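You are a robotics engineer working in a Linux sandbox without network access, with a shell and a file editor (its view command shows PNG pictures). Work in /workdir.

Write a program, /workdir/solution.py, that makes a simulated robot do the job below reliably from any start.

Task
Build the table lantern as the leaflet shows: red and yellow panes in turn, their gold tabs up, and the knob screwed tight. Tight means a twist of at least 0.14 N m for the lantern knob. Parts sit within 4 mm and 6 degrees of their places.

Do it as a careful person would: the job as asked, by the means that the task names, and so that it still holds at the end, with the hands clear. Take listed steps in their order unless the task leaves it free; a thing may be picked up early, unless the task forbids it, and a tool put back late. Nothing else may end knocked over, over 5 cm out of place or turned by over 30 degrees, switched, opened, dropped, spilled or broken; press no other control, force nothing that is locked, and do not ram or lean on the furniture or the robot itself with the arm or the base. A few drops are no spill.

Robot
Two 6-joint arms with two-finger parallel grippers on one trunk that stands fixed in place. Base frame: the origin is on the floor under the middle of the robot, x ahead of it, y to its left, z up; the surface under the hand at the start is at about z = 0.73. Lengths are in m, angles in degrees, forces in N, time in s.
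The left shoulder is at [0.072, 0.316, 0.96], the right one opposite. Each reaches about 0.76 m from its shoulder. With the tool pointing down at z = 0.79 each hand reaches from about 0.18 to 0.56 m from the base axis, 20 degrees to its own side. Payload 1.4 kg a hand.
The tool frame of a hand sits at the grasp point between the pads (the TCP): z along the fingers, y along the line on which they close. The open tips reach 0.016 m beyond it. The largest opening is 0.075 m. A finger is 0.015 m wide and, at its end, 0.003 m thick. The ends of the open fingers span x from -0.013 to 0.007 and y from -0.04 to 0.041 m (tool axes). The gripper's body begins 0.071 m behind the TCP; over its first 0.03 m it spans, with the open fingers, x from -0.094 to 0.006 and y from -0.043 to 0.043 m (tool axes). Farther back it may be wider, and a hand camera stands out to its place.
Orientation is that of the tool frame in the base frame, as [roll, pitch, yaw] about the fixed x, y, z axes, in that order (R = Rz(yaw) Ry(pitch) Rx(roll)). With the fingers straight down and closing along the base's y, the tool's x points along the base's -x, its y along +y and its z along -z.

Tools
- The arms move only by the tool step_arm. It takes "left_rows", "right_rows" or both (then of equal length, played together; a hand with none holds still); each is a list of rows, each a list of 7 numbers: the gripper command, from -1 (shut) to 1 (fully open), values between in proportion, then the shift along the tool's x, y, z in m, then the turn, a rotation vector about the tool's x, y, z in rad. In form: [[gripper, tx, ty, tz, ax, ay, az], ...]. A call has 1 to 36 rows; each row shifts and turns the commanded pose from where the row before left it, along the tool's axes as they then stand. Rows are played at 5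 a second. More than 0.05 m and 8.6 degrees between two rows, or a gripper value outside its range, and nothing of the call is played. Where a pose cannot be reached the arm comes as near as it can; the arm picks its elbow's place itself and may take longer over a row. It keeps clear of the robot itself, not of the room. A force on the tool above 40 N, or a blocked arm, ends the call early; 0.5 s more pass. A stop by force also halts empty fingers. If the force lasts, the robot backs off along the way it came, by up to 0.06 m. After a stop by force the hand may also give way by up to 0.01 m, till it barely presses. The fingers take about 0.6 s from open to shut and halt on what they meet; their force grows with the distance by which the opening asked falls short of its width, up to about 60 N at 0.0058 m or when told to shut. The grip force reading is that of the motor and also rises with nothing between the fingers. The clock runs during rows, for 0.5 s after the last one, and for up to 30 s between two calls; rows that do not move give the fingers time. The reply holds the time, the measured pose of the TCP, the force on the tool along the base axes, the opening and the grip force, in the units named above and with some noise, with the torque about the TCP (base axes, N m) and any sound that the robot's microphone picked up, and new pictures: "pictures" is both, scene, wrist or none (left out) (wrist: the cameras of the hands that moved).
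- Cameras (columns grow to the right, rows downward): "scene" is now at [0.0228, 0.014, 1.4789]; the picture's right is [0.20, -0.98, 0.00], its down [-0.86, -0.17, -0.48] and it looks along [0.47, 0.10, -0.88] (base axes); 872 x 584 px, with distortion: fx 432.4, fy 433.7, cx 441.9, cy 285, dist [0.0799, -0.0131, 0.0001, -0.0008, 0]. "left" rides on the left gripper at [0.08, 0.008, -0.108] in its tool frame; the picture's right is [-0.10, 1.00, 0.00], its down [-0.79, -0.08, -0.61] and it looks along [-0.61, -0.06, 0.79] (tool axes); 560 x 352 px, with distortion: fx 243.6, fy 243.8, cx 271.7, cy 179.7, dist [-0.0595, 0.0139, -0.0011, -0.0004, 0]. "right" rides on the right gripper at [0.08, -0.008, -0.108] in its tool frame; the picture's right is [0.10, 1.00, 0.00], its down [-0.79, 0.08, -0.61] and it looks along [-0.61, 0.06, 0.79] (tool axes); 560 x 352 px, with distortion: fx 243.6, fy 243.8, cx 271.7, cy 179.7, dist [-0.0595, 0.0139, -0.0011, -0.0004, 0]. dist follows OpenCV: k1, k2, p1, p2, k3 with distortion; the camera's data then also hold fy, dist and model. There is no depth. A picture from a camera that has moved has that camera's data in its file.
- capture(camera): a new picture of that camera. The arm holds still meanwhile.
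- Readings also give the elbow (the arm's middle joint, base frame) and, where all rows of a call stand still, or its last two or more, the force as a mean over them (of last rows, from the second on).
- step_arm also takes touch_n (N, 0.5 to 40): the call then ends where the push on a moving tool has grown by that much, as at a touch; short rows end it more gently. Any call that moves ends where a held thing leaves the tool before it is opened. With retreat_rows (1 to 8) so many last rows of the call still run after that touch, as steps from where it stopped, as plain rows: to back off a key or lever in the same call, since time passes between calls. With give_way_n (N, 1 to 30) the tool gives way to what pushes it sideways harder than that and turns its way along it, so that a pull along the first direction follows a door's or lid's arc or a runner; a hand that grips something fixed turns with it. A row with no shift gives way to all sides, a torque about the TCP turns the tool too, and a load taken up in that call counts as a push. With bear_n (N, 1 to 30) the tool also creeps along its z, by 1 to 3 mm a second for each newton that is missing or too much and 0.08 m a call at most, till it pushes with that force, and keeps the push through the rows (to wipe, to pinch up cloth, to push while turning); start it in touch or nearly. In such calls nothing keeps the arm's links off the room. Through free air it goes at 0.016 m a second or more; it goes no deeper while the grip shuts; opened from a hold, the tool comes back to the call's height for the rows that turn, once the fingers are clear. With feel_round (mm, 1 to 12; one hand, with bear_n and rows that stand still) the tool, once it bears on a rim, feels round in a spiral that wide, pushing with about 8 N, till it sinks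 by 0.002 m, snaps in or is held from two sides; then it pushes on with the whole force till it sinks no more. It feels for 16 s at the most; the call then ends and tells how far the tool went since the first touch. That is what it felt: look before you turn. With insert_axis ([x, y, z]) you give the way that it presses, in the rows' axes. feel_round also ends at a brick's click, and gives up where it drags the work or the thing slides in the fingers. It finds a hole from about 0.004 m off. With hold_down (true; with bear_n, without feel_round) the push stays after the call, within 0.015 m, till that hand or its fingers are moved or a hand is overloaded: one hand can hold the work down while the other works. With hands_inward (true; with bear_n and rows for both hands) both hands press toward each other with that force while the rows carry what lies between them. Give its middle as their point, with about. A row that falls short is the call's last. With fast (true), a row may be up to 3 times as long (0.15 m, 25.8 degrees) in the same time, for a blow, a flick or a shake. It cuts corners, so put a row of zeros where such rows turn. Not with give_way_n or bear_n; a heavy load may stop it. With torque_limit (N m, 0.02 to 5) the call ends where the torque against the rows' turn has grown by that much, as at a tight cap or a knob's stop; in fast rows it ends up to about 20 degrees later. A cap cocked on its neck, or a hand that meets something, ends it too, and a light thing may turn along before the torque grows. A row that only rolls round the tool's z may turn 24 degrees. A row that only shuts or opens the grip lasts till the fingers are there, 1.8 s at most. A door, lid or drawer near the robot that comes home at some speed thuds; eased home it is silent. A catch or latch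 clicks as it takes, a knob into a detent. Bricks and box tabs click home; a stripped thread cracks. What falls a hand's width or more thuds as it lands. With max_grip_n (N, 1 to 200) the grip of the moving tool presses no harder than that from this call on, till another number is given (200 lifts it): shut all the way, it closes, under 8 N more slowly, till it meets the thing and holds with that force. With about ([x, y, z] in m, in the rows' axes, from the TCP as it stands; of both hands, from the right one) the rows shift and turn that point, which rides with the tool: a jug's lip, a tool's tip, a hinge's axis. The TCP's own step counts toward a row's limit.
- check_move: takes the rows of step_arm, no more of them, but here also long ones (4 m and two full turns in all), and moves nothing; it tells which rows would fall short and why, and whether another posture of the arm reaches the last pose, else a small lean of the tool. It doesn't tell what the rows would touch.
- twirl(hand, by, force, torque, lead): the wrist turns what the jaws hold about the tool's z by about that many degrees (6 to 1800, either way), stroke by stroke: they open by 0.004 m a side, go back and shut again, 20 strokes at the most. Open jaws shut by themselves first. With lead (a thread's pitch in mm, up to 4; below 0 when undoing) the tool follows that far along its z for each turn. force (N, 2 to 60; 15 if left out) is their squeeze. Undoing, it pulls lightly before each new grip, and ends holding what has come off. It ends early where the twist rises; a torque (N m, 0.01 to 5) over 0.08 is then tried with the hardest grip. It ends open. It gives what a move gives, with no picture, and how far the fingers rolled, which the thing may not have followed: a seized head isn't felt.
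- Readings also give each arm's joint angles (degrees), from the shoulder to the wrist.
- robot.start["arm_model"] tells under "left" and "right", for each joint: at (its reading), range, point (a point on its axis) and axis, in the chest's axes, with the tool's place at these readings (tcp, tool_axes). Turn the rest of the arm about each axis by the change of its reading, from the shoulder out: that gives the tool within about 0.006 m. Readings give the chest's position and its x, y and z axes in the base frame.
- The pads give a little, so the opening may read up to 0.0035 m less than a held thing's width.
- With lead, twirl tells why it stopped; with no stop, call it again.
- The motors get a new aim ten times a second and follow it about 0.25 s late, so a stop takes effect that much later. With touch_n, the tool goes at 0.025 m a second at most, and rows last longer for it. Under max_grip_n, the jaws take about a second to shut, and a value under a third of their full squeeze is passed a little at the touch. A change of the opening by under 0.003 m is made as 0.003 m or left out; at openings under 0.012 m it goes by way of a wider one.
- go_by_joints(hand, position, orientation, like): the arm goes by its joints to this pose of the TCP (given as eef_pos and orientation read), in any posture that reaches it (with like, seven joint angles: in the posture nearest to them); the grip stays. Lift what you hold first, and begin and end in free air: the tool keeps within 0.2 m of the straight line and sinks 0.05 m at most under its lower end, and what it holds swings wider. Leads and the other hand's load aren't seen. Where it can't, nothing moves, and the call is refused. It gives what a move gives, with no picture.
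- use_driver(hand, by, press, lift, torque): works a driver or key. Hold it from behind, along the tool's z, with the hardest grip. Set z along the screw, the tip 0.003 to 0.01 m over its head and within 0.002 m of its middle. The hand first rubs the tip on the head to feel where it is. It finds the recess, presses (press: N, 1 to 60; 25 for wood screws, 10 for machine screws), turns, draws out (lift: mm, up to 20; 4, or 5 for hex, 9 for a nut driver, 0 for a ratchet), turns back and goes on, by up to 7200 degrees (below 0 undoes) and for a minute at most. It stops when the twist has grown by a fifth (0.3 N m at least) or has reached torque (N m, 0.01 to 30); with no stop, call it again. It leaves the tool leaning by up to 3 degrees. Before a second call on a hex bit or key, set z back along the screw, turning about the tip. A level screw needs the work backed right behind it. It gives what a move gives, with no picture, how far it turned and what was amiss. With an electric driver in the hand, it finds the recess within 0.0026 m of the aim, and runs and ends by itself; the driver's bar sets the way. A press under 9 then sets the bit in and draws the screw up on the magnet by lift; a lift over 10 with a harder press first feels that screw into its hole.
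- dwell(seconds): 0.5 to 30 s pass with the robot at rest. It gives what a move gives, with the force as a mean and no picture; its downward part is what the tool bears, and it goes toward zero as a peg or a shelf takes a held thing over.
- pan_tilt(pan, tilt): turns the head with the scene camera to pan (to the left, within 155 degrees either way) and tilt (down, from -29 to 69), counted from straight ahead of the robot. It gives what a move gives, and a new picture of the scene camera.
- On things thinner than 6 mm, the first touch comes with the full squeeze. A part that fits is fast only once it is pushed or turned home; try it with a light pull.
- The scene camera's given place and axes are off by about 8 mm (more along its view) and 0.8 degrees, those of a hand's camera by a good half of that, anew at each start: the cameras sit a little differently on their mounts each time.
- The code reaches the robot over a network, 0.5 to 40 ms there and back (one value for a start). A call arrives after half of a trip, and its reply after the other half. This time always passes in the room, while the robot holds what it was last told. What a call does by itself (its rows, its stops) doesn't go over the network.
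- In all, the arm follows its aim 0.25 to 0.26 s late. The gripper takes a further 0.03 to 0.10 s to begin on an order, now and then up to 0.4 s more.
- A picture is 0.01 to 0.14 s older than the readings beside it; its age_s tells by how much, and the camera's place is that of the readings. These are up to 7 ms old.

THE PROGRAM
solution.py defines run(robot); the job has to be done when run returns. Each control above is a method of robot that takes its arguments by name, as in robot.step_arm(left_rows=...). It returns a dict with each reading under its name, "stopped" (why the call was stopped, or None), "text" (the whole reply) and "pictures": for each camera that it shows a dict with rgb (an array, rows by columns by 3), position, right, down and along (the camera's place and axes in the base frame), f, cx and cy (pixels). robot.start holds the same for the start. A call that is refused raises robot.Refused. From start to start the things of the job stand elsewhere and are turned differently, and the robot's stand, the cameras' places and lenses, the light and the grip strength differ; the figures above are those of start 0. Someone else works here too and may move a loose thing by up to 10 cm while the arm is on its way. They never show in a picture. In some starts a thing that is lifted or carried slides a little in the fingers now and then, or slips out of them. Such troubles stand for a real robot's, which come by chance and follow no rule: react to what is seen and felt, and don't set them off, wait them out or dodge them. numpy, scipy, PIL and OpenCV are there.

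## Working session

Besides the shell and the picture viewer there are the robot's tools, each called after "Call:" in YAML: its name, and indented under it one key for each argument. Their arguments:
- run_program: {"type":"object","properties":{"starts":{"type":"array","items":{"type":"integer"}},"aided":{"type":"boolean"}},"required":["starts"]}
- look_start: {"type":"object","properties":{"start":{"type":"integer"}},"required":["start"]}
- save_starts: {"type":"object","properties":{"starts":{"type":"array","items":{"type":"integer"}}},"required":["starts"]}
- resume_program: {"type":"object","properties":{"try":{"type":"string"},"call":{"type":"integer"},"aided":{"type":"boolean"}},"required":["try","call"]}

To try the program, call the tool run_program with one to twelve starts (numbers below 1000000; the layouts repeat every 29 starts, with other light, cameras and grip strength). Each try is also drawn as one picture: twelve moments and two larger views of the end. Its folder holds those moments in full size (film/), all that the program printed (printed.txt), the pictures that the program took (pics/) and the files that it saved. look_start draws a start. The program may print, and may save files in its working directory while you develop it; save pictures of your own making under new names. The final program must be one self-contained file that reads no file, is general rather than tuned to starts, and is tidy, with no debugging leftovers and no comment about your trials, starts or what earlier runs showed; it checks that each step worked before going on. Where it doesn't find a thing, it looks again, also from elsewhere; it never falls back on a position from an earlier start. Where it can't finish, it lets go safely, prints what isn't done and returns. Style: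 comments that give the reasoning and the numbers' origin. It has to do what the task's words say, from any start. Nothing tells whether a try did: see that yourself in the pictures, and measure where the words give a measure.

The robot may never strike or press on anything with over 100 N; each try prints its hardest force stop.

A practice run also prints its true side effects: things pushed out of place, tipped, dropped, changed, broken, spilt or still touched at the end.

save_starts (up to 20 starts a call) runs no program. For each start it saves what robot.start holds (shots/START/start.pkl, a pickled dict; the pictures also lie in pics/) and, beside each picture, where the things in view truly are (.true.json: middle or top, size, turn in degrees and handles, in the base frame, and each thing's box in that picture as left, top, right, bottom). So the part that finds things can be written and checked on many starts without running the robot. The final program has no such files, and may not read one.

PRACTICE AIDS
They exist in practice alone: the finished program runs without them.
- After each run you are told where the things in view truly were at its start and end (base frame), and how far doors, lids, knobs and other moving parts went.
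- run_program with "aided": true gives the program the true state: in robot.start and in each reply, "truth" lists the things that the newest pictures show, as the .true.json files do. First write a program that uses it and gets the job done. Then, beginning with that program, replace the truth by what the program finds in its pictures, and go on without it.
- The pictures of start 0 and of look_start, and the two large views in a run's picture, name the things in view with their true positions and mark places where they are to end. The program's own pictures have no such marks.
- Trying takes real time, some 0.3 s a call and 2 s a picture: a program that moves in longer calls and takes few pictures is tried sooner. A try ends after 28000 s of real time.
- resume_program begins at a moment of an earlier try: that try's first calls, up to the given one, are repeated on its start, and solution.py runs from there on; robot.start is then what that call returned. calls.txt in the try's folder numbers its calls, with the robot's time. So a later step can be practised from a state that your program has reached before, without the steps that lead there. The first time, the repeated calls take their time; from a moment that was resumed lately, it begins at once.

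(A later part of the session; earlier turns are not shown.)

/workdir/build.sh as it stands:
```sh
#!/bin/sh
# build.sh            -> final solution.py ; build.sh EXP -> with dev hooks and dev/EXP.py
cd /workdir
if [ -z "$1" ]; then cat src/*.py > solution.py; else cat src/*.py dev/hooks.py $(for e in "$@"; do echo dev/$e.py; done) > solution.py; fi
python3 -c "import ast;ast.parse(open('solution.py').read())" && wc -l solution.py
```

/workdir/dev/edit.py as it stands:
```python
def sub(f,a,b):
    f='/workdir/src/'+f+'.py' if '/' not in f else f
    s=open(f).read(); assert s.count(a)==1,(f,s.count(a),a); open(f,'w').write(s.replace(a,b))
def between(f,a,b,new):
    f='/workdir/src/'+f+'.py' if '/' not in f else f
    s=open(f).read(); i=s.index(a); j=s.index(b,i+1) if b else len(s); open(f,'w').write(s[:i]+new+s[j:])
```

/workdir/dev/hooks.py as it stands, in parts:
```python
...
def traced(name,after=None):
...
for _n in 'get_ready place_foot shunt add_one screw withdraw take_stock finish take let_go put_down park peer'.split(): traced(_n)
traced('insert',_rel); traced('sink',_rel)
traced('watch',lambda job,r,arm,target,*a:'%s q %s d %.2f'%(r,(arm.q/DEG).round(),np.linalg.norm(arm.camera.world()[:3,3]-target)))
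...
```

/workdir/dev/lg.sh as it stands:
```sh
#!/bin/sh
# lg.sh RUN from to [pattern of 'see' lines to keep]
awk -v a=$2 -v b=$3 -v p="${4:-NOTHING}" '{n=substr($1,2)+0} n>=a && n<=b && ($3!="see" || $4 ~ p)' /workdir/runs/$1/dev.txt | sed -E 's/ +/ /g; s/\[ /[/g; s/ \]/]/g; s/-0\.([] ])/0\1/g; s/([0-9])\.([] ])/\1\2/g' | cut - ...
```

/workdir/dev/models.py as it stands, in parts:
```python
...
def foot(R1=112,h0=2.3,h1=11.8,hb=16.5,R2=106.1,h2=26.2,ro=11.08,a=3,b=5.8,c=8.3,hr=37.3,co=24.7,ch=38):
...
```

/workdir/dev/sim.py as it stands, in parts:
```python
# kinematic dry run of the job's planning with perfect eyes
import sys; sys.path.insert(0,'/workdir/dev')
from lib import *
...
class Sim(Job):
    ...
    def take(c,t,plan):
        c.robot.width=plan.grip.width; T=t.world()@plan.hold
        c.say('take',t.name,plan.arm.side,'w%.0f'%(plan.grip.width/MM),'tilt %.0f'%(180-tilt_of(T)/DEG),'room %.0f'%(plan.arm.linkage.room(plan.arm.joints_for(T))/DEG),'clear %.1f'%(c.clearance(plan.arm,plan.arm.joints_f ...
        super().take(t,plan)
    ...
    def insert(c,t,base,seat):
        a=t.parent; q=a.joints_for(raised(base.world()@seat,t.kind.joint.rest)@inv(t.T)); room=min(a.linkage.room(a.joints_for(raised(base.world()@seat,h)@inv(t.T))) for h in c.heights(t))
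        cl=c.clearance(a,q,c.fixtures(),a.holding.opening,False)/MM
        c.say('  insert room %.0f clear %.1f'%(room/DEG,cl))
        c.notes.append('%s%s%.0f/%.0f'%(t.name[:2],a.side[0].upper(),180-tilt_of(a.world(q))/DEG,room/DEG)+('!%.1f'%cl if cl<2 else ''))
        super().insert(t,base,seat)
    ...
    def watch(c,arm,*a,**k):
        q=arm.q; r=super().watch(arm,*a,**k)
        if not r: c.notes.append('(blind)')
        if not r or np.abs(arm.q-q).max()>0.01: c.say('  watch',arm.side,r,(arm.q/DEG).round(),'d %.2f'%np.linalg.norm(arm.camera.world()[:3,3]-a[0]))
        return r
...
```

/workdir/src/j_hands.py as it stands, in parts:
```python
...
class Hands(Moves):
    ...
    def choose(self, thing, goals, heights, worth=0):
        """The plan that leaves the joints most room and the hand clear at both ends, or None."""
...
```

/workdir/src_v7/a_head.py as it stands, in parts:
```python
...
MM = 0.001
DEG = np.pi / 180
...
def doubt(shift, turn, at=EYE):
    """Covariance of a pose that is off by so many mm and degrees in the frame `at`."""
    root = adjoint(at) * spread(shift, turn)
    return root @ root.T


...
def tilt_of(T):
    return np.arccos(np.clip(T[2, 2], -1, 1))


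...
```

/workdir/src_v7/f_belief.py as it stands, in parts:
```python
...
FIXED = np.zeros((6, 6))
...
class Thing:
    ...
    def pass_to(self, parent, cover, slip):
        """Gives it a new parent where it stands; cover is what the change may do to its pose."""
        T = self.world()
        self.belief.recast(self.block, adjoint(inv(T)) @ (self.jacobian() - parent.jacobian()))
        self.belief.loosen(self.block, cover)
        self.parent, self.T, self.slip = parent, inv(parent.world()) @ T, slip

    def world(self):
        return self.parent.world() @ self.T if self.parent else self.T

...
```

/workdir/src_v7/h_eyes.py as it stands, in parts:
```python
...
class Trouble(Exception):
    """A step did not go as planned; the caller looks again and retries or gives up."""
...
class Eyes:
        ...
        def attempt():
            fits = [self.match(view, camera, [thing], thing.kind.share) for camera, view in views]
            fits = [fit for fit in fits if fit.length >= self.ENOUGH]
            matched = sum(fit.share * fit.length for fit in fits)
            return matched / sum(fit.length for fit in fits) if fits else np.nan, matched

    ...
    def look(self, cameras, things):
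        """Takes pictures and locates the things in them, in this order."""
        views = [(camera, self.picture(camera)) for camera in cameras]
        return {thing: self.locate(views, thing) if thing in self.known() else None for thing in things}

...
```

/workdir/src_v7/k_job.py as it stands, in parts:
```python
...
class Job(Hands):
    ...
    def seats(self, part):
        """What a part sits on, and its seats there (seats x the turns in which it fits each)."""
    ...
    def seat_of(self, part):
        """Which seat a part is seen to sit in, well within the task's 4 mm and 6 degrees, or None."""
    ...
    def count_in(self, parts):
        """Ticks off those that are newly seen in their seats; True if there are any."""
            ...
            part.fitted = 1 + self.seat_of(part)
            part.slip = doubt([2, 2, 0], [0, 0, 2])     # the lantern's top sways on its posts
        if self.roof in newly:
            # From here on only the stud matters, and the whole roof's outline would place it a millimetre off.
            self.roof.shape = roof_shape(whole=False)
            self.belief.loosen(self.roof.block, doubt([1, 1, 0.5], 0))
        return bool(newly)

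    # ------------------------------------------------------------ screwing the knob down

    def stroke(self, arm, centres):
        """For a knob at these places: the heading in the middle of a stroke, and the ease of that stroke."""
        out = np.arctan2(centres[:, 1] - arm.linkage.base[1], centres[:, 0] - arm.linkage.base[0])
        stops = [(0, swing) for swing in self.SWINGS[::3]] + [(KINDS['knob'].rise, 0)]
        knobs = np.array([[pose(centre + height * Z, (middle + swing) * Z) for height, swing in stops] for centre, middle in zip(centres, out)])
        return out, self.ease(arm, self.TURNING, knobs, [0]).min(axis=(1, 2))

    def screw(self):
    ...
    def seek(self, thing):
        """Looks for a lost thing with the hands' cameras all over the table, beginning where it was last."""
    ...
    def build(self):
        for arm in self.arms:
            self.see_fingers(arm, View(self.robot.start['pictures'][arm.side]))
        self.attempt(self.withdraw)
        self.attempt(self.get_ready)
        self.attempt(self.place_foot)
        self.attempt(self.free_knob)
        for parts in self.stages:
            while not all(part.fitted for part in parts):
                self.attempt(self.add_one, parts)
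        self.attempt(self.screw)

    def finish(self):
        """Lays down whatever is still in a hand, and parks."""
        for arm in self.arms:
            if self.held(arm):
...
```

```bash
cd /workdir; cat > /tmp/e2.py <<'E'
import sys; sys.path.insert(0,'/workdir/dev')
from edit import *
sub('k_job','''    # ------------------------------------------------------------ screwing the knob down
''','''    def check_posts(self):
        """A jolt to the crown may let a post slip out and lean on it. Looks from both sides, and strikes such posts off."""
        for post in self.posts:
            post.slip = doubt(0.3, [4, 4, 0])
        for arm in self.arms:
            if self.watch(arm, self.foot.world()[:3, 3] + 0.09 * Z, 30 * DEG, 0):
                self.look([arm.camera], [self.foot, self.crown] + self.posts)
        for post in self.posts:
            post.fitted = 0 if self.seat_of(post) is None else 1 + self.seat_of(post)
        return all(post.fitted for post in self.posts)

    def right_posts(self):
        """Leaning posts stand up by themselves while the crown is lifted off their pins; the panes stay in its slots."""
        crown, heights = self.crown, (0, 18 * MM)
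        self.seek(crown)
        if self.seat_of(crown) is None and crown.parent is not self.foot:
            raise Trouble('the crown has come off')
        plan = None if self.check_posts() else self.choose(crown, crown.world()[None], heights)
        if plan:
            seat = min(self.seats(crown)[1][0], key=lambda T: np.linalg.norm(T - crown.T))
            for pane in self.panes:
                pane.pass_to(self.foot, FIXED, pane.slip)
            self.post(plan.arm, crown, plan.hold, [crown.world()], heights)
            crown.fitted = 0
            self.take(crown, plan, heights[-1])
            self.insert(crown, self.foot, seat)
        if not crown.fitted and not self.count_in([crown]):
            raise Trouble('the crown does not sit right')

    # ------------------------------------------------------------ screwing the knob down
''')
sub('k_job','''        if self.seat_of(crown) is None and crown.parent is not self.foot:''','''        if crown.parent is not self.foot:''')
sub('k_job','''                self.attempt(self.add_one, parts)
        self.attempt(self.screw)
''','''                self.attempt(self.add_one, parts)
            if parts is self.panes:
                self.attempt(self.right_posts)
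        self.attempt(self.screw)
        self.attempt(self.check_posts)
''')
E
python3 /tmp/e2.py; cat dev/sim.py | head -80
```

```text
# kinematic dry run of the job's planning with perfect eyes
import sys; sys.path.insert(0,'/workdir/dev')
from lib import *
import traceback
V=int(os.environ.get('V',0))
if os.environ.get('HOOKS'):
    os.makedirs('/tmp/hk',exist_ok=True); os.chdir('/tmp/hk'); exec(open('/workdir/dev/hooks.py').read()); checkpoint=lambda job:0
class Bot:
    class Refused(Exception): pass
    def __init__(s,start):
        s.start=start; s.T={k:read_pose(start,k) for k in('left','right')}; s.gap={k:0.075 for k in s.T}; s.t=0; s.n=0; s.pics=0; s.twist=0.1; s.worst=(1,'')
    def reply(s):
        r={'stopped':None,'text':''}; s.n+=1
        for k,T in s.T.items():
            r[k+'_eef_pos']=T[:3,3]; r[k+'_orientation']=Rotation.from_matrix(T[:3,:3]).as_euler('xyz',degrees=True); r[k+'_finger_gap']=s.gap[k]; r[k+'_wrist_torque']=[0,0,s.twist]; r[k+'_contact_force']=[0,0,0]
        return r
    def go_by_joints(s,**k): return s.reply()
    def step_arm(s,**kw):
        for k in s.T:
            for row in kw.get(k+'_rows',[]):
                assert np.linalg.norm(row[1:4])<=0.05 and np.linalg.norm(row[4:])<=8.6*DEG
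                s.T[k]=nudge(s.T[k],np.array(row[1:])); s.t+=0.2
                if row[0]>-1: s.gap[k]=(row[0]+1)/2*0.075
                elif 'max_grip_n' in kw: s.gap[k]=s.width-0.0012
        s.t+=0.5
        return s.reply()
Arm.sag=lambda s,q:np.zeros(6)
class Sim(Job):
    def __init__(c,s):
        b=Bot(shot(s))
        if os.environ.get('HOOKS'): REC[0]=Rec(b); REC[0].log.append(('',{},b.reply()))
        super().__init__(b); c.s=s; c.notes=[]; c.strokes=0
        for a in c.arms: a.lead*=0; a.errors*=0; a.base.T=pose(mm(float(os.environ.get('SH',0)),0,float(os.environ.get('SZ',0))))@a.base.T
    def reveal(c):
        F=pickle.load(open('/workdir/view/found/t%d.pkl'%c.s,'rb')); c.table=F[0][2]
        for t,(n,lost,T) in zip(c.things,F[1:]):
            if lost: T=pose([0.19,0.06,TABLE],90*DEG*Z)@lying(14,18)
            if t.parent is None: t.lay(T,1,1)
        for p,y in zip(sorted(c.panes,key=lambda p:p.world()[0,3]),(0,1,1,0,0,1)): p.tints=[y]*30
    def find_table(c): c.reveal()
    def adapt(c,*a): pass
    def see_fingers(c,*a): pass
    def picture(c,cam): c.robot.pics+=1
    def survey(c,*a): return []
    def find(c,*a): return True
    def locate(c,v,t): return True
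    def take(c,t,plan):
        c.robot.width=plan.grip.width; T=t.world()@plan.hold
        c.say('take',t.name,plan.arm.side,'w%.0f'%(plan.grip.width/MM),'tilt %.0f'%(180-tilt_of(T)/DEG),'room %.0f'%(plan.arm.linkage.room(plan.arm.joints_for(T))/DEG),'clear %.1f'%(c.clearance(plan.arm,plan.arm.joints_for(T),c.fixtures(t),plan.grip.opening)/MM))
        super().take(t,plan)
    def say(c,*a):
        if V: print('   %4.0fs cpu %3.0f'%(c.robot.t,time.process_time()-c.t0),*a,flush=True)
    def insert(c,t,base,seat):
        a=t.parent; q=a.joints_for(raised(base.world()@seat,t.kind.joint.rest)@inv(t.T)); room=min(a.linkage.room(a.joints_for(raised(base.world()@seat,h)@inv(t.T))) for h in c.heights(t))
        cl=c.clearance(a,q,c.fixtures(),a.holding.opening,False)/MM
        c.say('  insert room %.0f clear %.1f'%(room/DEG,cl))
        c.notes.append('%s%s%.0f/%.0f'%(t.name[:2],a.side[0].upper(),180-tilt_of(a.world(q))/DEG,room/DEG)+('!%.1f'%cl if cl<2 else ''))
        super().insert(t,base,seat)
    def put_down(c,t,goal):
        c.notes.append('[%s->%s]'%(t.name,(goal[:2,3]/MM).round().astype(int))); c.say('  put down',goal[:3,3]); super().put_down(t,goal)
    def watch(c,arm,*a,**k):
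        q=arm.q; r=super().watch(arm,*a,**k)
        if not r: c.notes.append('(blind)')
        if not r or np.abs(arm.q-q).max()>0.01: c.say('  watch',arm.side,r,(arm.q/DEG).round(),'d %.2f'%np.linalg.norm(arm.camera.world()[:3,3]-a[0]))
        return r
    def convenience(c,feet):
        r=super().convenience(feet)
        if len(feet)==1: c.notes.append('foot%s conv %.1f'%((feet[0,:2,3]/MM).round().astype(int),r[0]/DEG))
        else: c.notes.append('best %.1f of %d'%(r.max()/DEG,len(r)))
        return r
    def shut_jaws(c,arm,sq):
        if c.knob.fitted:
            c.robot.width=0.028; c.strokes+=1
            if c.strokes==1: c.notes.append('screw%s %.0f'%(arm.side[0].upper(),c.stroke(arm,c.knob.world()[None,:3,3])[1][0]/DEG))
            if c.strokes>1: c.robot.twist=0.5
        super().shut_jaws(arm,sq)
if __name__=='__main__':
  for s in map(int,sys.argv[1:]):
    c=Sim(s); c.t0=time.process_time()
    try: c.build(); c.finish()
```

```bash
cd /workdir; export OMP_NUM_THREADS=1 OPENBLAS_NUM_THREADS=1; python3 - <<'E'
import sys; sys.path.insert(0,'/workdir/dev')
from edit import *
sub('k_job','''            self.insert(crown, self.foot, seat)
        if not crown''','''            self.insert(crown, self.foot, seat)
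            self.check_posts()
        if not crown''')
sub('/workdir/dev/hooks.py',"traced('insert',_rel)","traced('right_posts'); traced('check_posts',lambda job,r:'%s %s'%(r,np.array([tilt_of(p.T)/DEG for p in job.posts]).round(1)))\ntraced('insert',_rel)")
E
HOOKS=1 python3 dev/sim.py 6; grep -n "check_posts" /tmp/hk/dev.txt; ./build.sh events full
```

```text
6 sim 808 cpu 74 calls 358 pics 262 foot[354 145] conv 13.0 [knob->[ 279 -114]] caR25/18 poL5/15 poL5/20 poL25/33 poL25/39 poL25/39 poL25/39 crL20/35 paL30/20 paL30/19 paL25/17 paL25/18 paL35/16 paL30/17 roR40/18 knR85/37 screwL 17
339:[0 0s]   > check_posts
344:[0 0s]   < check_posts True [0. 0. 0. 0. 0. 0.]
400:[0 0s] > check_posts
405:[0 0s] < check_posts True [0. 0. 0. 0. 0. 0.]
2459 solution.py
```

Call:
run_program:
  starts: [65,45,49,50,51,52,53,55,56,57,58,68]

```text
start 65: the program ran to its end; ended at 1260 s after 743 calls; force stops 0; side effects: none; picture: runs/036_start65/film.png
truly, at the start (base frame, m): lantern foot middle [0.42, 0.028, 0.75], turned -10.0 degrees; battery candle middle [0.555, -0.167, 0.777], turned -110.0 degrees; lantern post middle [0.251, 0.27, 0.82], turned -175.0 degrees; lantern post middle [0.306, 0.275, 0.82], turned -175.0 degrees; lantern post middle [0.361, 0.28, 0.82], turned -175.0 degrees; lantern post middle [0.256, 0.216, 0.82], turned -175.0 degrees; lantern post middle [0.311, 0.221, 0.82], turned -175.0 degrees; lantern post middle [0.366, 0.226, 0.82], turned -175.0 degrees; fish pane middle [0.264, 0.37, 0.82], turned -65.0 degrees; blossom pane middle [0.305, 0.389, 0.82], turned -65.0 degrees; fish pane middle [0.396, 0.432, 0.82], turned -65.0 degrees; blossom pane middle [0.353, 0.412, 0.82], turned -65.0 degrees; fish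 pane middle [0.441, 0.453, 0.82], turned -65.0 degrees; blossom pane middle [0.486, 0.474, 0.82], turned -65.0 degrees; crown frame middle [0.304, -0.252, 0.736], turned -84.0 degrees; lantern roof middle [0.643, -0.341, 0.779], turned 171.0 degrees
truly, at the end (base frame, m): lantern foot middle [0.42, 0.028, 0.75], turned -10.0 degrees; lantern post middle [0.503, 0.012, 0.827], turned -144.0 degrees; lantern post middle [0.475, 0.092, 0.827], turned 95.0 degrees; lantern post middle [0.391, 0.108, 0.827], turned 165.0 degrees; lantern post middle [0.364, -0.037, 0.827], turned 95.0 degrees; lantern post middle [0.336, 0.043, 0.827], turned 154.0 degrees; fish pane middle [0.406, -0.045, 0.832], turned -11.0 degrees; blossom pane middle [0.433, 0.1, 0.832], turned -11.0 degrees; fish pane middle [0.49, 0.051, 0.832], turned -72.0 degrees; blossom pane middle [0.35, 0.003, 0.832], turned -71.0 degrees; fish pane middle [0.364, 0.076, 0.832], turned -131.0 degrees; blossom pane middle [0.475, -0.021, 0.832], turned -131.0 degrees; crown frame middle [0.42, 0.028, 0.891], turned -131.0 degrees; lantern roof middle [0.42, 0.028, 0.938], turned -133.0 degrees; lantern knob middle [0.42, 0.028, 0.993], turned 31.0 degrees; pane rack middle [0.374, 0.422, 0.75], turned -65.0 degrees
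The lantern is built and its knob is tight.

start 45: the program ran to its end; ended at 1255 s after 747 calls; force stops 0; side effects: none; picture: runs/036_start45/film.png
truly, at the start (base frame, m): lantern foot middle [0.403, 0.031, 0.75], turned 179.0 degrees; battery candle middle [0.496, -0.143, 0.777], turned -94.0 degrees; lantern post middle [0.362, 0.226, 0.82], turned -180.0 degrees; lantern post middle [0.417, 0.226, 0.82], turned -180.0 degrees; lantern post middle [0.472, 0.226, 0.82], turned -180.0 degrees; lantern post middle [0.362, 0.172, 0.82], turned -180.0 degrees; lantern post middle [0.417, 0.172, 0.82], turned -180.0 degrees; lantern post middle [0.472, 0.172, 0.82], turned -180.0 degrees; fish pane middle [0.314, 0.329, 0.82], turned -77.0 degrees; blossom pane middle [0.36, 0.34, 0.82], turned -77.0 degrees; fish pane middle [0.457, 0.363, 0.82], turned -77.0 degrees; blossom pane middle [0.411, 0.352, 0.82], turned -77.0 degrees; fish pane middle [0.506, 0.375, 0.82], turned -77.0 degrees; blossom pane middle [0.554, 0.387, 0.82], turned -77.0 degrees; crown frame middle [0.32, -0.362, 0.736], turned -180.0 degrees; lantern roof middle [0.627, -0.431, 0.779], turned 1.0 degrees
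truly, at the end (base frame, m): lantern foot middle [0.403, 0.031, 0.75], turned 179.0 degrees; lantern post middle [0.359, -0.042, 0.827], turned 148.0 degrees; lantern post middle [0.318, 0.032, 0.827], turned 151.0 degrees; lantern post middle [0.488, 0.03, 0.827], turned 165.0 degrees; lantern post middle [0.446, 0.104, 0.827], turned 165.0 degrees; lantern post middle [0.361, 0.105, 0.827], turned 163.0 degrees; fish pane middle [0.404, 0.105, 0.832], turned -2.0 degrees; fish pane middle [0.338, -0.004, 0.832], turned -61.0 degrees; blossom pane middle [0.468, 0.066, 0.832], turned -62.0 degrees; fish pane middle [0.466, -0.007, 0.832], turned -122.0 degrees; blossom pane middle [0.34, 0.069, 0.832], turned -122.0 degrees; crown frame middle [0.403, 0.031, 0.891], turned 119.0 degrees; lantern roof middle [0.403, 0.031, 0.938], turned 57.0 degrees; lantern knob middle [0.403, 0.031, 0.993], turned -138.0 degrees; pane rack middle [0.434, 0.358, 0.75], turned -77.0 degrees
The lantern is built and its knob is tight.

start 49: the program ran to its end; ended at 1300 s after 746 calls; force stops 0; side effects: none; picture: runs/036_start49/film.png
truly, at the start (base frame, m): lantern foot middle [0.361, -0.038, 0.75], turned 179.0 degrees; battery candle middle [0.417, -0.242, 0.777], turned -12.0 degrees; lantern post middle [0.429, 0.157, 0.82], turned -173.0 degrees; lantern post middle [0.483, 0.164, 0.82], turned -173.0 degrees; lantern post middle [0.538, 0.171, 0.82], turned -173.0 degrees; lantern post middle [0.435, 0.103, 0.82], turned -173.0 degrees; lantern post middle [0.49, 0.11, 0.82], turned -173.0 degrees; lantern post middle [0.545, 0.117, 0.82], turned -173.0 degrees; fish pane middle [0.259, 0.298, 0.82], turned -79.0 degrees;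 blossom pane middle [0.304, 0.311, 0.82], turned -79.0 degrees; fish pane middle [0.402, 0.33, 0.82], turned -79.0 degrees; blossom pane middle [0.354, 0.321, 0.82], turned -79.0 degrees; fish pane middle [0.451, 0.34, 0.82], turned -79.0 degrees; blossom pane middle [0.5, 0.349, 0.82], turned -79.0 degrees; crown frame middle [0.281, -0.405, 0.736], turned 85.0 degrees; lantern roof middle [0.566, -0.509, 0.779], turned -15.0 degrees
truly, at the end (base frame, m): lantern foot middle [0.361, -0.038, 0.75], turned 179.0 degrees; lantern post middle [0.317, -0.111, 0.827], turned 148.0 degrees; lantern post middle [0.275, -0.037, 0.827], turned 134.0 degrees; lantern post middle [0.446, -0.039, 0.827], turned 160.0 degrees; lantern post middle [0.404, 0.035, 0.827], turned 162.0 degrees; lantern post middle [0.319, 0.036, 0.827], turned 166.0 degrees; fish pane middle [0.424, -0.076, 0.832], turned -121.0 degrees; fish pane middle [0.296, -0.073, 0.832], turned -62.0 degrees; blossom pane middle [0.425, -0.002, 0.832], turned -62.0 degrees; fish pane middle [0.362, 0.035, 0.832], turned 178.0 degrees; blossom pane middle [0.297, -0.001, 0.832], turned -122.0 degrees; crown frame middle [0.361, -0.038, 0.891], turned 59.0 degrees; lantern roof middle [0.361, -0.038, 0.938], turned 57.0 degrees; lantern knob middle [0.361, -0.038, 0.993], turned -84.0 degrees; pane rack middle [0.379, 0.325, 0.75], turned -79.0 degrees; guest cup middle [0.523, 0.614, 0.766], turned 141.0 degrees
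The lantern is built and its knob is tight.

start 50: the program ran to its end; ended at 461 s after 274 calls; force stops 0; side effects: ln crown is still touched; picture: runs/036_start50/film.png
truly, at the start (base frame, m): lantern foot middle [0.445, 0.081, 0.75], turned 11.0 degrees; battery candle middle [0.545, -0.102, 0.777], turned -34.0 degrees; lantern post middle [0.269, 0.319, 0.82], turned -166.0 degrees; lantern post middle [0.323, 0.333, 0.82], turned -166.0 degrees; lantern post middle [0.376, 0.346, 0.82], turned -166.0 degrees; lantern post middle [0.282, 0.267, 0.82], turned -166.0 degrees; lantern post middle [0.335, 0.28, 0.82], turned -166.0 degrees; lantern post middle [0.389, 0.293, 0.82], turned -166.0 degrees; fish pane middle [0.274, 0.44, 0.82], turned -78.0 degrees; blossom pane middle [0.32, 0.45, 0.82], turned -78.0 degrees; fish pane middle [0.418, 0.47, 0.82], turned -78.0 degrees; blossom pane middle [0.372, 0.461, 0.82], turned -78.0 degrees; fish pane middle [0.467, 0.481, 0.82], turned -78.0 degrees; blossom pane middle [0.516, 0.491, 0.82], turned -78.0 degrees; crown frame middle [0.375, -0.179, 0.736], turned -82.0 degrees; lantern roof middle [0.591, -0.299, 0.779], turned -92.0 degrees
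truly, at the end (base frame, m): lantern foot middle [0.445, 0.08, 0.75], turned 11.0 degrees; battery candle middle [0.445, 0.081, 0.803], turned -8.0 degrees; lantern post middle [0.502, 0.017, 0.827], turned 86.0 degrees; lantern post middle [0.418, 0.0, 0.827], turned 70.0 degrees; lantern post middle [0.362, 0.063, 0.827], turned 131.0 degrees; lantern post middle [0.529, 0.097, 0.827], turned 102.0 degrees; lantern post middle [0.472, 0.161, 0.827], turned 116.0 degrees; lantern post middle [0.389, 0.144, 0.827], turned 163.0 degrees; fish pane middle [0.274, 0.44, 0.82], turned -78.0 degrees; blossom pane middle [0.32, 0.45, 0.82], turned -78.0 degrees; fish pane middle [0.418, 0.47, 0.82], turned -78.0 degrees; blossom pane middle [0.372, 0.461, 0.82], turned -78.0 degrees; fish pane middle [0.467, 0.481, 0.82], turned -78.0 degrees; blossom pane middle [0.516, 0.491, 0.82], turned -78.0 degrees; crown frame middle [0.372, -0.18, 0.852], turned -82.0 degrees; lantern roof middle [0.591, -0.299, 0.779], turned -92.0 degrees
Trouble: the left arm fell short
Trouble: the right arm fell short
Trouble: the right arm fell short
Trouble: the right arm fell short
Trouble: the right arm fell short
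Giving up: a step failed five times
Trouble: the right arm fell short
Trouble: it found no way there; nothing moved
Trouble: it found no way there; nothing moved
Trouble: it found no way there; nothing moved
Trouble: it found no way there; nothing moved
Giving up: a step failed five times
Not done: fit 1 x crown, fit 6 x pane, fit 1 x roof, fit 1 x knob, screw the knob tight

start 51: the program ran to its end; ended at 1243 s after 751 calls; force stops 0; side effects: none; picture: runs/036_start51/film.png
truly, at the start (base frame, m): lantern foot middle [0.447, 0.101, 0.75], turned -19.0 degrees; battery candle middle [0.603, 0.295, 0.777], turned -14.0 degrees; lantern post middle [0.422, 0.335, 0.82], turned 174.0 degrees; lantern post middle [0.477, 0.329, 0.82], turned 174.0 degrees; lantern post middle [0.531, 0.323, 0.82], turned 174.0 degrees; lantern post middle [0.416, 0.281, 0.82], turned 174.0 degrees; lantern post middle [0.471, 0.275, 0.82], turned 174.0 degrees; lantern post middle [0.526, 0.269, 0.82], turned 174.0 degrees; fish pane middle [0.34, 0.501, 0.82], turned -101.0 degrees; blossom pane middle [0.387, 0.492, 0.82], turned -101.0 degrees; fish pane middle [0.485, 0.473, 0.82], turned -101.0 degrees; blossom pane middle [0.439, 0.482, 0.82], turned -101.0 degrees; fish pane middle [0.534, 0.464, 0.82], turned -101.0 degrees; blossom pane middle [0.583, 0.454, 0.82], turned -101.0 degrees; crown frame middle [0.446, -0.197, 0.736], turned -82.0 degrees; lantern roof middle [0.725, -0.285, 0.779], turned 50.0 degrees
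truly, at the end (base frame, m): lantern foot middle [0.447, 0.101, 0.75], turned -19.0 degrees; battery candle middle [0.447, 0.1, 0.803], turned -4.0 degrees; lantern post middle [0.463, 0.017, 0.827], turned 128.0 degrees; lantern post middle [0.382, 0.045, 0.827], turned 129.0 degrees; lantern post middle [0.366, 0.129, 0.827], turned 129.0 degrees; lantern post middle [0.511, 0.157, 0.827], turned 162.0 degrees; lantern post middle [0.431, 0.185, 0.827], turned 163.0 degrees; blossom pane middle [0.422, 0.032, 0.832], turned 160.0 degrees; fish pane middle [0.471, 0.17, 0.832], turned 160.0 degrees; blossom pane middle [0.399, 0.158, 0.832], turned -140.0 degrees; fish pane middle [0.374, 0.087, 0.832], turned -80.0 degrees; blossom pane middle [0.519, 0.115, 0.832], turned -80.0 degrees; crown frame middle [0.447, 0.101, 0.891], turned -20.0 degrees; lantern roof middle [0.447, 0.101, 0.938], turned 99.0 degrees; lantern knob middle [0.447, 0.101, 0.993], turned -110.0 degrees; pane rack middle [0.462, 0.478, 0.75], turned -101.0 degrees
The lantern is built and its knob is tight.

start 52: the program ran to its end; ended at 1313 s after 754 calls; force stops 0; side effects: none; picture: runs/036_start52/film.png
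truly, at the start (base frame, m): lantern foot middle [0.401, 0.025, 0.75], turned -88.0 degrees; lantern post middle [0.261, 0.239, 0.82], turned -178.0 degrees; lantern post middle [0.316, 0.241, 0.82], turned -178.0 degrees; lantern post middle [0.371, 0.243, 0.82], turned -178.0 degrees; lantern post middle [0.263, 0.185, 0.82], turned -178.0 degrees; lantern post middle [0.318, 0.187, 0.82], turned -178.0 degrees; lantern post middle [0.373, 0.189, 0.82], turned -178.0 degrees; fish pane middle [0.275, 0.457, 0.82], turned -113.0 degrees; blossom pane middle [0.319, 0.439, 0.82], turned -113.0 degrees; fish pane middle [0.411, 0.4, 0.82], turned -113.0 degrees; blossom pane middle [0.368, 0.418, 0.82], turned -113.0 degrees; fish pane middle [0.458, 0.381, 0.82], turned -113.0 degrees; blossom pane middle [0.504, 0.362, 0.82], turned -113.0 degrees; crown frame middle [0.31, -0.215, 0.736], turned -78.0 degrees; lantern roof middle [0.438, -0.328, 0.779], turned -62.0 degrees; post holder middle [0.317, 0.214, 0.746], turned -88.0 degrees
truly, at the end (base frame, m): lantern foot middle [0.401, 0.025, 0.75], turned -88.0 degrees; battery candle middle [0.401, 0.026, 0.803], turned -92.0 degrees; lantern post middle [0.474, 0.07, 0.827], turned -149.0 degrees; lantern post middle [0.399, 0.11, 0.827], turned 164.0 degrees; lantern post middle [0.404, -0.06, 0.827], turned -134.0 degrees; lantern post middle [0.329, -0.02, 0.827], turned 127.0 degrees; lantern post middle [0.326, 0.065, 0.827], turned 151.0 degrees; blossom pane middle [0.475, 0.027, 0.832], turned -89.0 degrees; fish pane middle [0.436, 0.09, 0.832], turned 151.0 degrees; blossom pane middle [0.366, -0.04, 0.832], turned 151.0 degrees; fish pane middle [0.328, 0.023, 0.832], turned -89.0 degrees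; blossom pane middle [0.363, 0.088, 0.832], turned -149.0 degrees; crown frame middle [0.401, 0.025, 0.891], turned 31.0 degrees; lantern roof middle [0.401, 0.025, 0.938], turned -30.0 degrees; lantern knob middle [0.401, 0.025, 0.993], turned -133.0 degrees; pane rack middle [0.39, 0.409, 0.75], turned -113.0 degrees
The lantern is built and its knob is tight.

start 53: the program ran to its end; ended at 1305 s after 786 calls; force stops 0; side effects: none; picture: runs/036_start53/film.png
truly, at the start (base frame, m): lantern foot middle [0.53, 0.141, 0.75], turned 178.0 degrees; battery candle middle [0.536, -0.008, 0.777], turned 121.0 degrees; lantern post middle [0.318, 0.356, 0.82], turned -177.0 degrees; lantern post middle [0.373, 0.359, 0.82], turned -177.0 degrees; lantern post middle [0.428, 0.362, 0.82], turned -177.0 degrees; lantern post middle [0.321, 0.302, 0.82], turned -177.0 degrees; lantern post middle [0.376, 0.305, 0.82], turned -177.0 degrees; lantern post middle [0.431, 0.308, 0.82], turned -177.0 degrees; fish pane middle [0.365, 0.456, 0.82], turned -79.0 degrees; blossom pane middle [0.411, 0.465, 0.82], turned -79.0 degrees; fish pane middle [0.509, 0.484, 0.82], turned -79.0 degrees; blossom pane middle [0.463, 0.475, 0.82], turned -79.0 degrees; fish pane middle [0.558, 0.493, 0.82], turned -79.0 degrees; blossom pane middle [0.608, 0.502, 0.82], turned -79.0 degrees; crown frame middle [0.366, -0.144, 0.736], turned -88.0 degrees; lantern roof middle [0.559, -0.244, 0.779], turned -97.0 degrees
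truly, at the end (base frame, m): lantern foot middle [0.468, 0.17, 0.75], turned 154.0 degrees; battery candle middle [0.469, 0.17, 0.803], turned 140.0 degrees; lantern post middle [0.539, 0.217, 0.827], turned 109.0 degrees; lantern post middle [0.463, 0.255, 0.827], turned 158.0 degrees; lantern post middle [0.392, 0.208, 0.827], turned 154.0 degrees; lantern post middle [0.474, 0.085, 0.827], turned 153.0 degrees; lantern post middle [0.398, 0.123, 0.827], turned 154.0 degrees; fish pane middle [0.502, 0.236, 0.832], turned 153.0 degrees; blossom pane middle [0.435, 0.104, 0.832], turned 153.0 degrees; fish pane middle [0.395, 0.167, 0.832], turned -87.0 degrees; blossom pane middle [0.428, 0.231, 0.832], turned -147.0 degrees; crown frame middle [0.468, 0.17, 0.891], turned -87.0 degrees; lantern roof middle [0.468, 0.17, 0.938], turned -28.0 degrees; lantern knob middle [0.468, 0.17, 0.993], turned -133.0 degrees; post holder middle [0.374, 0.332, 0.746], turned -87.0 degrees; pane rack middle [0.486, 0.479, 0.75], turned -79.0 degrees
The lantern is built and its knob is tight.

start 55: the program ran to its end; ended at 1277 s after 774 calls; force stops 0; side effects: none; picture: runs/036_start55/film.png
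truly, at the start (base frame, m): lantern foot middle [0.521, 0.037, 0.75], turned -79.0 degrees; battery candle middle [0.525, -0.191, 0.777], turned 4.0 degrees; lantern post middle [0.35, 0.296, 0.82], turned 177.0 degrees; lantern post middle [0.405, 0.293, 0.82], turned 177.0 degrees; lantern post middle [0.46, 0.29, 0.82], turned 177.0 degrees; lantern post middle [0.347, 0.242, 0.82], turned 177.0 degrees; lantern post middle [0.402, 0.239, 0.82], turned 177.0 degrees; lantern post middle [0.457, 0.236, 0.82], turned 177.0 degrees; fish pane middle [0.371, 0.395, 0.82], turned -79.0 degrees; blossom pane middle [0.417, 0.404, 0.82], turned -79.0 degrees; fish pane middle [0.515, 0.423, 0.82], turned -79.0 degrees; blossom pane middle [0.469, 0.414, 0.82], turned -79.0 degrees; fish pane middle [0.564, 0.433, 0.82], turned -79.0 degrees; blossom pane middle [0.613, 0.442, 0.82], turned -79.0 degrees; crown frame middle [0.362, -0.224, 0.736], turned 96.0 degrees; lantern roof middle [0.616, -0.388, 0.779], turned -56.0 degrees
truly, at the end (base frame, m): lantern foot middle [0.441, 0.091, 0.75], turned -91.0 degrees; battery candle middle [0.442, 0.091, 0.803], turned 33.0 degrees; lantern post middle [0.44, 0.006, 0.827], turned 135.0 degrees; lantern post middle [0.367, 0.05, 0.827], turned 136.0 degrees; lantern post middle [0.516, 0.132, 0.827], turned 150.0 degrees; lantern post middle [0.443, 0.176, 0.827], turned 164.0 degrees; lantern post middle [0.368, 0.135, 0.827], turned 147.0 degrees; fish pane middle [0.479, 0.154, 0.832], turned 148.0 degrees; blossom pane middle [0.403, 0.028, 0.832], turned 148.0 degrees; fish pane middle [0.367, 0.092, 0.832], turned -92.0 degrees; blossom pane middle [0.405, 0.156, 0.832], turned -152.0 degrees; fish pane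 middle [0.476, 0.026, 0.832], turned -152.0 degrees; crown frame middle [0.441, 0.091, 0.891], turned 149.0 degrees; lantern roof middle [0.441, 0.091, 0.938], turned -33.0 degrees; lantern knob middle [0.441, 0.091, 0.993], turned -140.0 degrees; post holder middle [0.403, 0.266, 0.746], turned -93.0 degrees
The lantern is built and its knob is tight.

start 56: the program ran to its end; ended at 1254 s after 744 calls; force stops 0; side effects: none; picture: runs/036_start56/film.png
truly, at the start (base frame, m): lantern foot middle [0.399, 0.136, 0.75], turned -92.0 degrees; battery candle middle [0.544, 0.077, 0.777], turned 3.0 degrees; lantern post middle [0.305, 0.367, 0.82], turned -163.0 degrees; lantern post middle [0.358, 0.383, 0.82], turned -163.0 degrees; lantern post middle [0.41, 0.4, 0.82], turned -163.0 degrees; lantern post middle [0.321, 0.315, 0.82], turned -163.0 degrees; lantern post middle [0.374, 0.332, 0.82], turned -163.0 degrees; lantern post middle [0.426, 0.348, 0.82], turned -163.0 degrees; fish pane middle [0.336, 0.507, 0.82], turned -94.0 degrees; blossom pane middle [0.384, 0.504, 0.82], turned -94.0 degrees; fish pane middle [0.483, 0.497, 0.82], turned -94.0 degrees; blossom pane middle [0.436, 0.5, 0.82], turned -94.0 degrees; fish pane middle [0.533, 0.494, 0.82], turned -94.0 degrees; blossom pane middle [0.583, 0.491, 0.82], turned -94.0 degrees; crown frame middle [0.34, -0.144, 0.736], turned -71.0 degrees; lantern roof middle [0.583, -0.159, 0.779], turned -6.0 degrees
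truly, at the end (base frame, m): lantern foot middle [0.399, 0.136, 0.75], turned -92.0 degrees; lantern post middle [0.396, 0.051, 0.827], turned 148.0 degrees; lantern post middle [0.323, 0.096, 0.827], turned 125.0 degrees; lantern post middle [0.474, 0.177, 0.827], turned 117.0 degrees; lantern post middle [0.401, 0.221, 0.827], turned 178.0 degrees; lantern post middle [0.326, 0.181, 0.827], turned 135.0 degrees; fish pane middle [0.36, 0.074, 0.832], turned 148.0 degrees; blossom pane middle [0.437, 0.199, 0.832], turned 147.0 degrees; blossom pane middle [0.325, 0.139, 0.832], turned -93.0 degrees; fish pane middle [0.364, 0.201, 0.832], turned -153.0 degrees; blossom pane middle [0.434, 0.072, 0.832], turned -153.0 degrees; crown frame middle [0.399, 0.136, 0.891], turned -32.0 degrees; lantern roof middle [0.399, 0.136, 0.938], turned 26.0 degrees; lantern knob middle [0.399, 0.136, 0.993], turned -63.0 degrees; post holder middle [0.365, 0.357, 0.746], turned -73.0 degrees; pane rack middle [0.46, 0.499, 0.75], turned -94.0 degrees
The lantern is built and its knob is tight.

start 57: the program ran to its end; ended at 1335 s after 768 calls; force stops 0; side effects: none; picture: runs/036_start57/film.png
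truly, at the start (base frame, m): lantern foot middle [0.349, 0.088, 0.75], turned 99.0 degrees; battery candle middle [0.504, -0.05, 0.777], turned -86.0 degrees; lantern post middle [0.287, 0.343, 0.82], turned 176.0 degrees; lantern post middle [0.342, 0.34, 0.82], turned 176.0 degrees; lantern post middle [0.397, 0.336, 0.82], turned 176.0 degrees; lantern post middle [0.283, 0.29, 0.82], turned 176.0 degrees; lantern post middle [0.338, 0.286, 0.82], turned 176.0 degrees; lantern post middle [0.393, 0.282, 0.82], turned 176.0 degrees; fish pane middle [0.36, 0.44, 0.82], turned -83.0 degrees; blossom pane middle [0.406, 0.446, 0.82], turned -83.0 degrees; fish pane middle [0.506, 0.458, 0.82], turned -83.0 degrees; blossom pane middle [0.459, 0.452, 0.82], turned -83.0 degrees; fish pane middle [0.555, 0.464, 0.82], turned -83.0 degrees; blossom pane middle [0.605, 0.471, 0.82], turned -83.0 degrees; crown frame middle [0.31, -0.165, 0.736], turned -78.0 degrees; lantern roof middle [0.497, -0.294, 0.779], turned -95.0 degrees
truly, at the end (base frame, m): lantern foot middle [0.349, 0.088, 0.75], turned 99.0 degrees; battery candle middle [0.35, 0.087, 0.803], turned -62.0 degrees; lantern post middle [0.363, 0.003, 0.827], turned 52.0 degrees; lantern post middle [0.283, 0.034, 0.827], turned 85.0 degrees; lantern post middle [0.27, 0.118, 0.827], turned 85.0 degrees; lantern post middle [0.416, 0.141, 0.827], turned 114.0 degrees; lantern post middle [0.336, 0.172, 0.827], turned 158.0 degrees; fish pane middle [0.322, 0.019, 0.832], turned 158.0 degrees; blossom pane middle [0.276, 0.077, 0.832], turned 98.0 degrees; fish pane middle [0.303, 0.145, 0.832], turned -142.0 degrees; blossom pane middle [0.376, 0.156, 0.832], turned 158.0 degrees; fish pane middle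 [0.422, 0.099, 0.832], turned -82.0 degrees; crown frame middle [0.349, 0.088, 0.891], turned 159.0 degrees; lantern roof middle [0.349, 0.088, 0.938], turned -23.0 degrees; lantern knob middle [0.349, 0.088, 0.993], turned -124.0 degrees; post holder middle [0.339, 0.313, 0.746], turned -94.0 degrees
Trouble: the crown is not where it was
The lantern is built and its knob is tight.

start 58: the program ran to its end; ended at 1252 s after 742 calls; force stops 0; side effects: none; picture: runs/036_start58/film.png
truly, at the start (base frame, m): lantern foot middle [0.391, 0.089, 0.75], turned -84.0 degrees; battery candle middle [0.603, -0.191, 0.777], turned -112.0 degrees; lantern post middle [0.378, 0.34, 0.82], turned -180.0 degrees; lantern post middle [0.433, 0.34, 0.82], turned -180.0 degrees; lantern post middle [0.488, 0.34, 0.82], turned -180.0 degrees; lantern post middle [0.379, 0.286, 0.82], turned -180.0 degrees; lantern post middle [0.434, 0.286, 0.82], turned -180.0 degrees; lantern post middle [0.489, 0.287, 0.82], turned -180.0 degrees; fish pane middle [0.365, 0.531, 0.82], turned -116.0 degrees; blossom pane middle [0.407, 0.511, 0.82], turned -116.0 degrees; fish pane middle [0.497, 0.467, 0.82], turned -116.0 degrees; blossom pane middle [0.455, 0.488, 0.82], turned -116.0 degrees; fish pane middle [0.542, 0.445, 0.82], turned -116.0 degrees; blossom pane middle [0.587, 0.424, 0.82], turned -116.0 degrees; crown frame middle [0.366, -0.203, 0.736], turned -74.0 degrees; lantern roof middle [0.659, -0.37, 0.779], turned 109.0 degrees
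truly, at the end (base frame, m): lantern foot middle [0.391, 0.089, 0.75], turned -84.0 degrees; battery candle middle [0.391, 0.088, 0.803], turned -77.0 degrees; lantern post middle [0.399, 0.004, 0.827], turned 135.0 degrees; lantern post middle [0.322, 0.039, 0.827], turned 139.0 degrees; lantern post middle [0.313, 0.124, 0.827], turned 140.0 degrees; lantern post middle [0.46, 0.138, 0.827], turned 157.0 degrees; lantern post middle [0.383, 0.173, 0.827], turned 155.0 degrees; fish pane middle [0.423, 0.155, 0.832], turned 155.0 degrees; blossom pane middle [0.36, 0.022, 0.832], turned 155.0 degrees; blossom pane middle [0.348, 0.149, 0.832], turned -145.0 degrees; fish pane middle [0.318, 0.081, 0.832], turned -85.0 degrees; crown frame middle [0.391, 0.089, 0.891], turned -25.0 degrees; lantern roof middle [0.391, 0.089, 0.938], turned 154.0 degrees; lantern knob middle [0.391, 0.089, 0.993], turned -130.0 degrees; post holder middle [0.433, 0.313, 0.746], turned -90.0 degrees; pane rack middle [0.476, 0.478, 0.75], turned -116.0 degrees
The lantern is built and its knob is tight.

start 68: the program ran to its end; ended at 1264 s after 763 calls; force stops 0; side effects: none; picture: runs/036_start68/film.png
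truly, at the start (base frame, m): lantern foot middle [0.411, 0.085, 0.75], turned -95.0 degrees; battery candle middle [0.593, 0.191, 0.777], turned -85.0 degrees; lantern post middle [0.338, 0.33, 0.82], turned 175.0 degrees; lantern post middle [0.393, 0.325, 0.82], turned 175.0 degrees; lantern post middle [0.448, 0.321, 0.82], turned 175.0 degrees; lantern post middle [0.334, 0.276, 0.82], turned 175.0 degrees; lantern post middle [0.388, 0.272, 0.82], turned 175.0 degrees; lantern post middle [0.443, 0.267, 0.82], turned 175.0 degrees; fish pane middle [0.396, 0.434, 0.82], turned -74.0 degrees; blossom pane middle [0.441, 0.447, 0.82], turned -74.0 degrees; fish pane middle [0.538, 0.474, 0.82], turned -74.0 degrees; blossom pane middle [0.492, 0.461, 0.82], turned -74.0 degrees; fish pane middle [0.586, 0.487, 0.82], turned -74.0 degrees; blossom pane middle [0.634, 0.501, 0.82], turned -74.0 degrees; crown frame middle [0.375, -0.177, 0.736], turned -87.0 degrees; lantern roof middle [0.556, -0.308, 0.779], turned -106.0 degrees
truly, at the end (base frame, m): lantern foot middle [0.411, 0.085, 0.75], turned -95.0 degrees; battery candle middle [0.412, 0.085, 0.803], turned -119.0 degrees; lantern post middle [0.489, 0.12, 0.827], turned 115.0 degrees; lantern post middle [0.419, 0.169, 0.827], turned 145.0 degrees; lantern post middle [0.342, 0.134, 0.827], turned 128.0 degrees; lantern post middle [0.403, 0.0, 0.827], turned 140.0 degrees; lantern post middle [0.334, 0.049, 0.827], turned 125.0 degrees; fish pane middle [0.455, 0.144, 0.832], turned 144.0 degrees; blossom pane middle [0.368, 0.025, 0.832], turned 144.0 degrees; fish pane middle [0.338, 0.091, 0.832], turned -96.0 degrees; blossom pane middle [0.382, 0.152, 0.832], turned -156.0 degrees;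 crown frame middle [0.411, 0.085, 0.891], turned -36.0 degrees; lantern roof middle [0.411, 0.085, 0.938], turned -37.0 degrees; lantern knob middle [0.411, 0.085, 0.993], turned -127.0 degrees; post holder middle [0.39, 0.299, 0.746], turned -95.0 degrees
The lantern is built and its knob is tight.
```

```bash
cd /workdir; cp -r src src_v8; grep -h "< check_posts" runs/036_*/dev.txt | sed -E 's/.*check_posts//' | paste - - ; grep -n "TROUBLE\|REFUSED\|STOPPED" runs/036_start50/dev.txt | cut -c1-250; W=190 dev/lg.sh 036_start50 238 275 | grep -v "see " | cut -c1-170| head -70
```

```text
 True [0.1 1.9 1.5 1.5 3.2 0.2]	 True [0.1 2.1 1.8 1.5 3.4 0.2]
 True [0.1 1.7 1.5 0.  2.  0.2]	 True [0.1 1.6 1.4 0.  2.1 0.2]
 True [0.1 0.1 0.3 0.1 0.1 0.1]	 True [3.5 0.1 1.  1.5 0.1 0.1]
 True [1.8 1.3 1.5 0.9 0.3 0.2]	 True [1.2 1.2 3.4 1.2 0.3 0.3]
 True [1.1 0.2 1.4 0.2 0.2 0.1]	 True [1.2 0.2 1.4 0.2 0.2 2. ]
 True [0.3 1.2 0.1 0.3 0.2 0.1]	 True [0.3 1.1 0.2 0.2 0.2 0.1]
 True [0.2 0.1 0.3 1.4 0.2 0. ]	 True [0.2 0.1 0.3 1.5 0.2 0. ]
 True [0.2 0.1 0.3 1.6 0.3 0.1]	 True [0.2 0.1 0.3 0.3 0.3 0.1]
 True [0.2 0.2 0.1 0.3 0.2 0.2]	 True [0.2 0.1 0.1 0.3 0.2 0.2]
 True [0.1 0.1 0.1 0.1 0.3 0. ]	 True [0.1 0.1 0.1 0.2 0.3 1.5]
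 True [0.1 0.8 0.  0.3 0.2 0.1]	 True [0.1 0.7 0.  0.3 0.2 0.1]
612:[257 438s] TROUBLE in add_one the left arm fell short
616:[260 444s] TROUBLE in park the right arm fell short
620:[263 448s] TROUBLE in park the right arm fell short
624:[266 453s] TROUBLE in park the right arm fell short
628:[269 458s] TROUBLE in park the right arm fell short
633:[270 461s] TROUBLE in watch the right arm fell short
636:[271 461s] REFUSED go_by_joints it found no way there; nothing moved
639:[272 461s] REFUSED go_by_joints it found no way there; nothing moved
642:[273 461s] REFUSED go_by_joints it found no way there; nothing moved
645:[274 461s] REFUSED go_by_joints it found no way there; nothing moved
[240 407s] line to [377.2 143.8 886.4] miss [0.5 0 0.3 0.1 0 0] F [-1 0 -4] w 0.0 gap 32.0
[241 409s] line to [377.8 143.8 916.7] miss [0.3 -0.1 -0.7 0 0.1 0] F [1 0 -3] w 0.0 gap 32.0
[242 411s] line to [378 143.7 945.9] miss [0.4 0 -0.3 0 -0.1 0] F [4 -2 0] w 0.0 gap 32.0
[245 411s] < insert None rel [0 0 0.1 0 -0.1 0]
[245 411s] CHECKPOINT 245 cpu 104
[245 411s] > add_one [crown]
[246 411s] > watch right [436.2 78.2 922.2] 0.4363 1.245 [] []
[247 418s] < watch True q [69 -12 85 74 26 29] d 0.48
[247 418s] > take crown plan(left w22)
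[251 429s] line to [321.5 -122.4 773] miss [1.1 0.2 -0.4 0 -0.1 0.1] F [1 0 2] w 0.0 gap 45.0
[253 431s] line to [321.3 -122.4 748] miss [1 -0.5 -0.3 -0.1 -0.1 0] F [0 0 1] w 0.0 gap 45.0
[253 431s] settle [-1 0.5 0.3] -> [-1 0.5 0.3] max 1.0 in 0
[255 433s] shut 60 gap 21.0
[256 437s] line to [322.7 -122.6 798.5] miss [0.3 -0.4 2 0 0 -0.1] F [0 -1 -3] w 0.8 gap 21.0
[257 438s] TROUBLE in add_one the left arm fell short
[257 438s] > take_stock None
[257 438s] > withdraw
[259 440s] > park right
[260 444s] TROUBLE in park the right arm fell short
[260 444s] > take_stock None
[260 444s] > withdraw
[262 445s] > park right
[263 448s] TROUBLE in park the right arm fell short
[263 448s] > take_stock None
[263 448s] > withdraw
[265 450s] > park right
[266 453s] TROUBLE in park the right arm fell short
[266 453s] > take_stock None
[266 453s] > withdraw
[268 455s] > park right
[269 458s] TROUBLE in park the right arm fell short
[269 458s] CHECKPOINT 269 cpu 119
[269 458s] > finish
[269 458s] > shunt crown
[269 458s] > watch right [353.7 -172.8 765] 0.4363 1.047 [] []
[270 461s] TROUBLE in watch the right arm fell short
[270 461s] > take_stock None
[270 461s] > withdraw
[271 461s] REFUSED go_by_joints it found no way there; nothing moved
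[271 461s] > take_stock None
[271 461s] > withdraw
[272 461s] REFUSED go_by_joints it found no way there; nothing moved
[272 461s] > take_stock None
[272 461s] > withdraw
[273 461s] REFUSED go_by_joints it found no way there; nothing moved
[273 461s] > take_stock None
[273 461s] > withdraw
[274 461s] REFUSED go_by_joints it found no way there; nothing moved
[274 461s] END real 790 s, cpu 121 s
```

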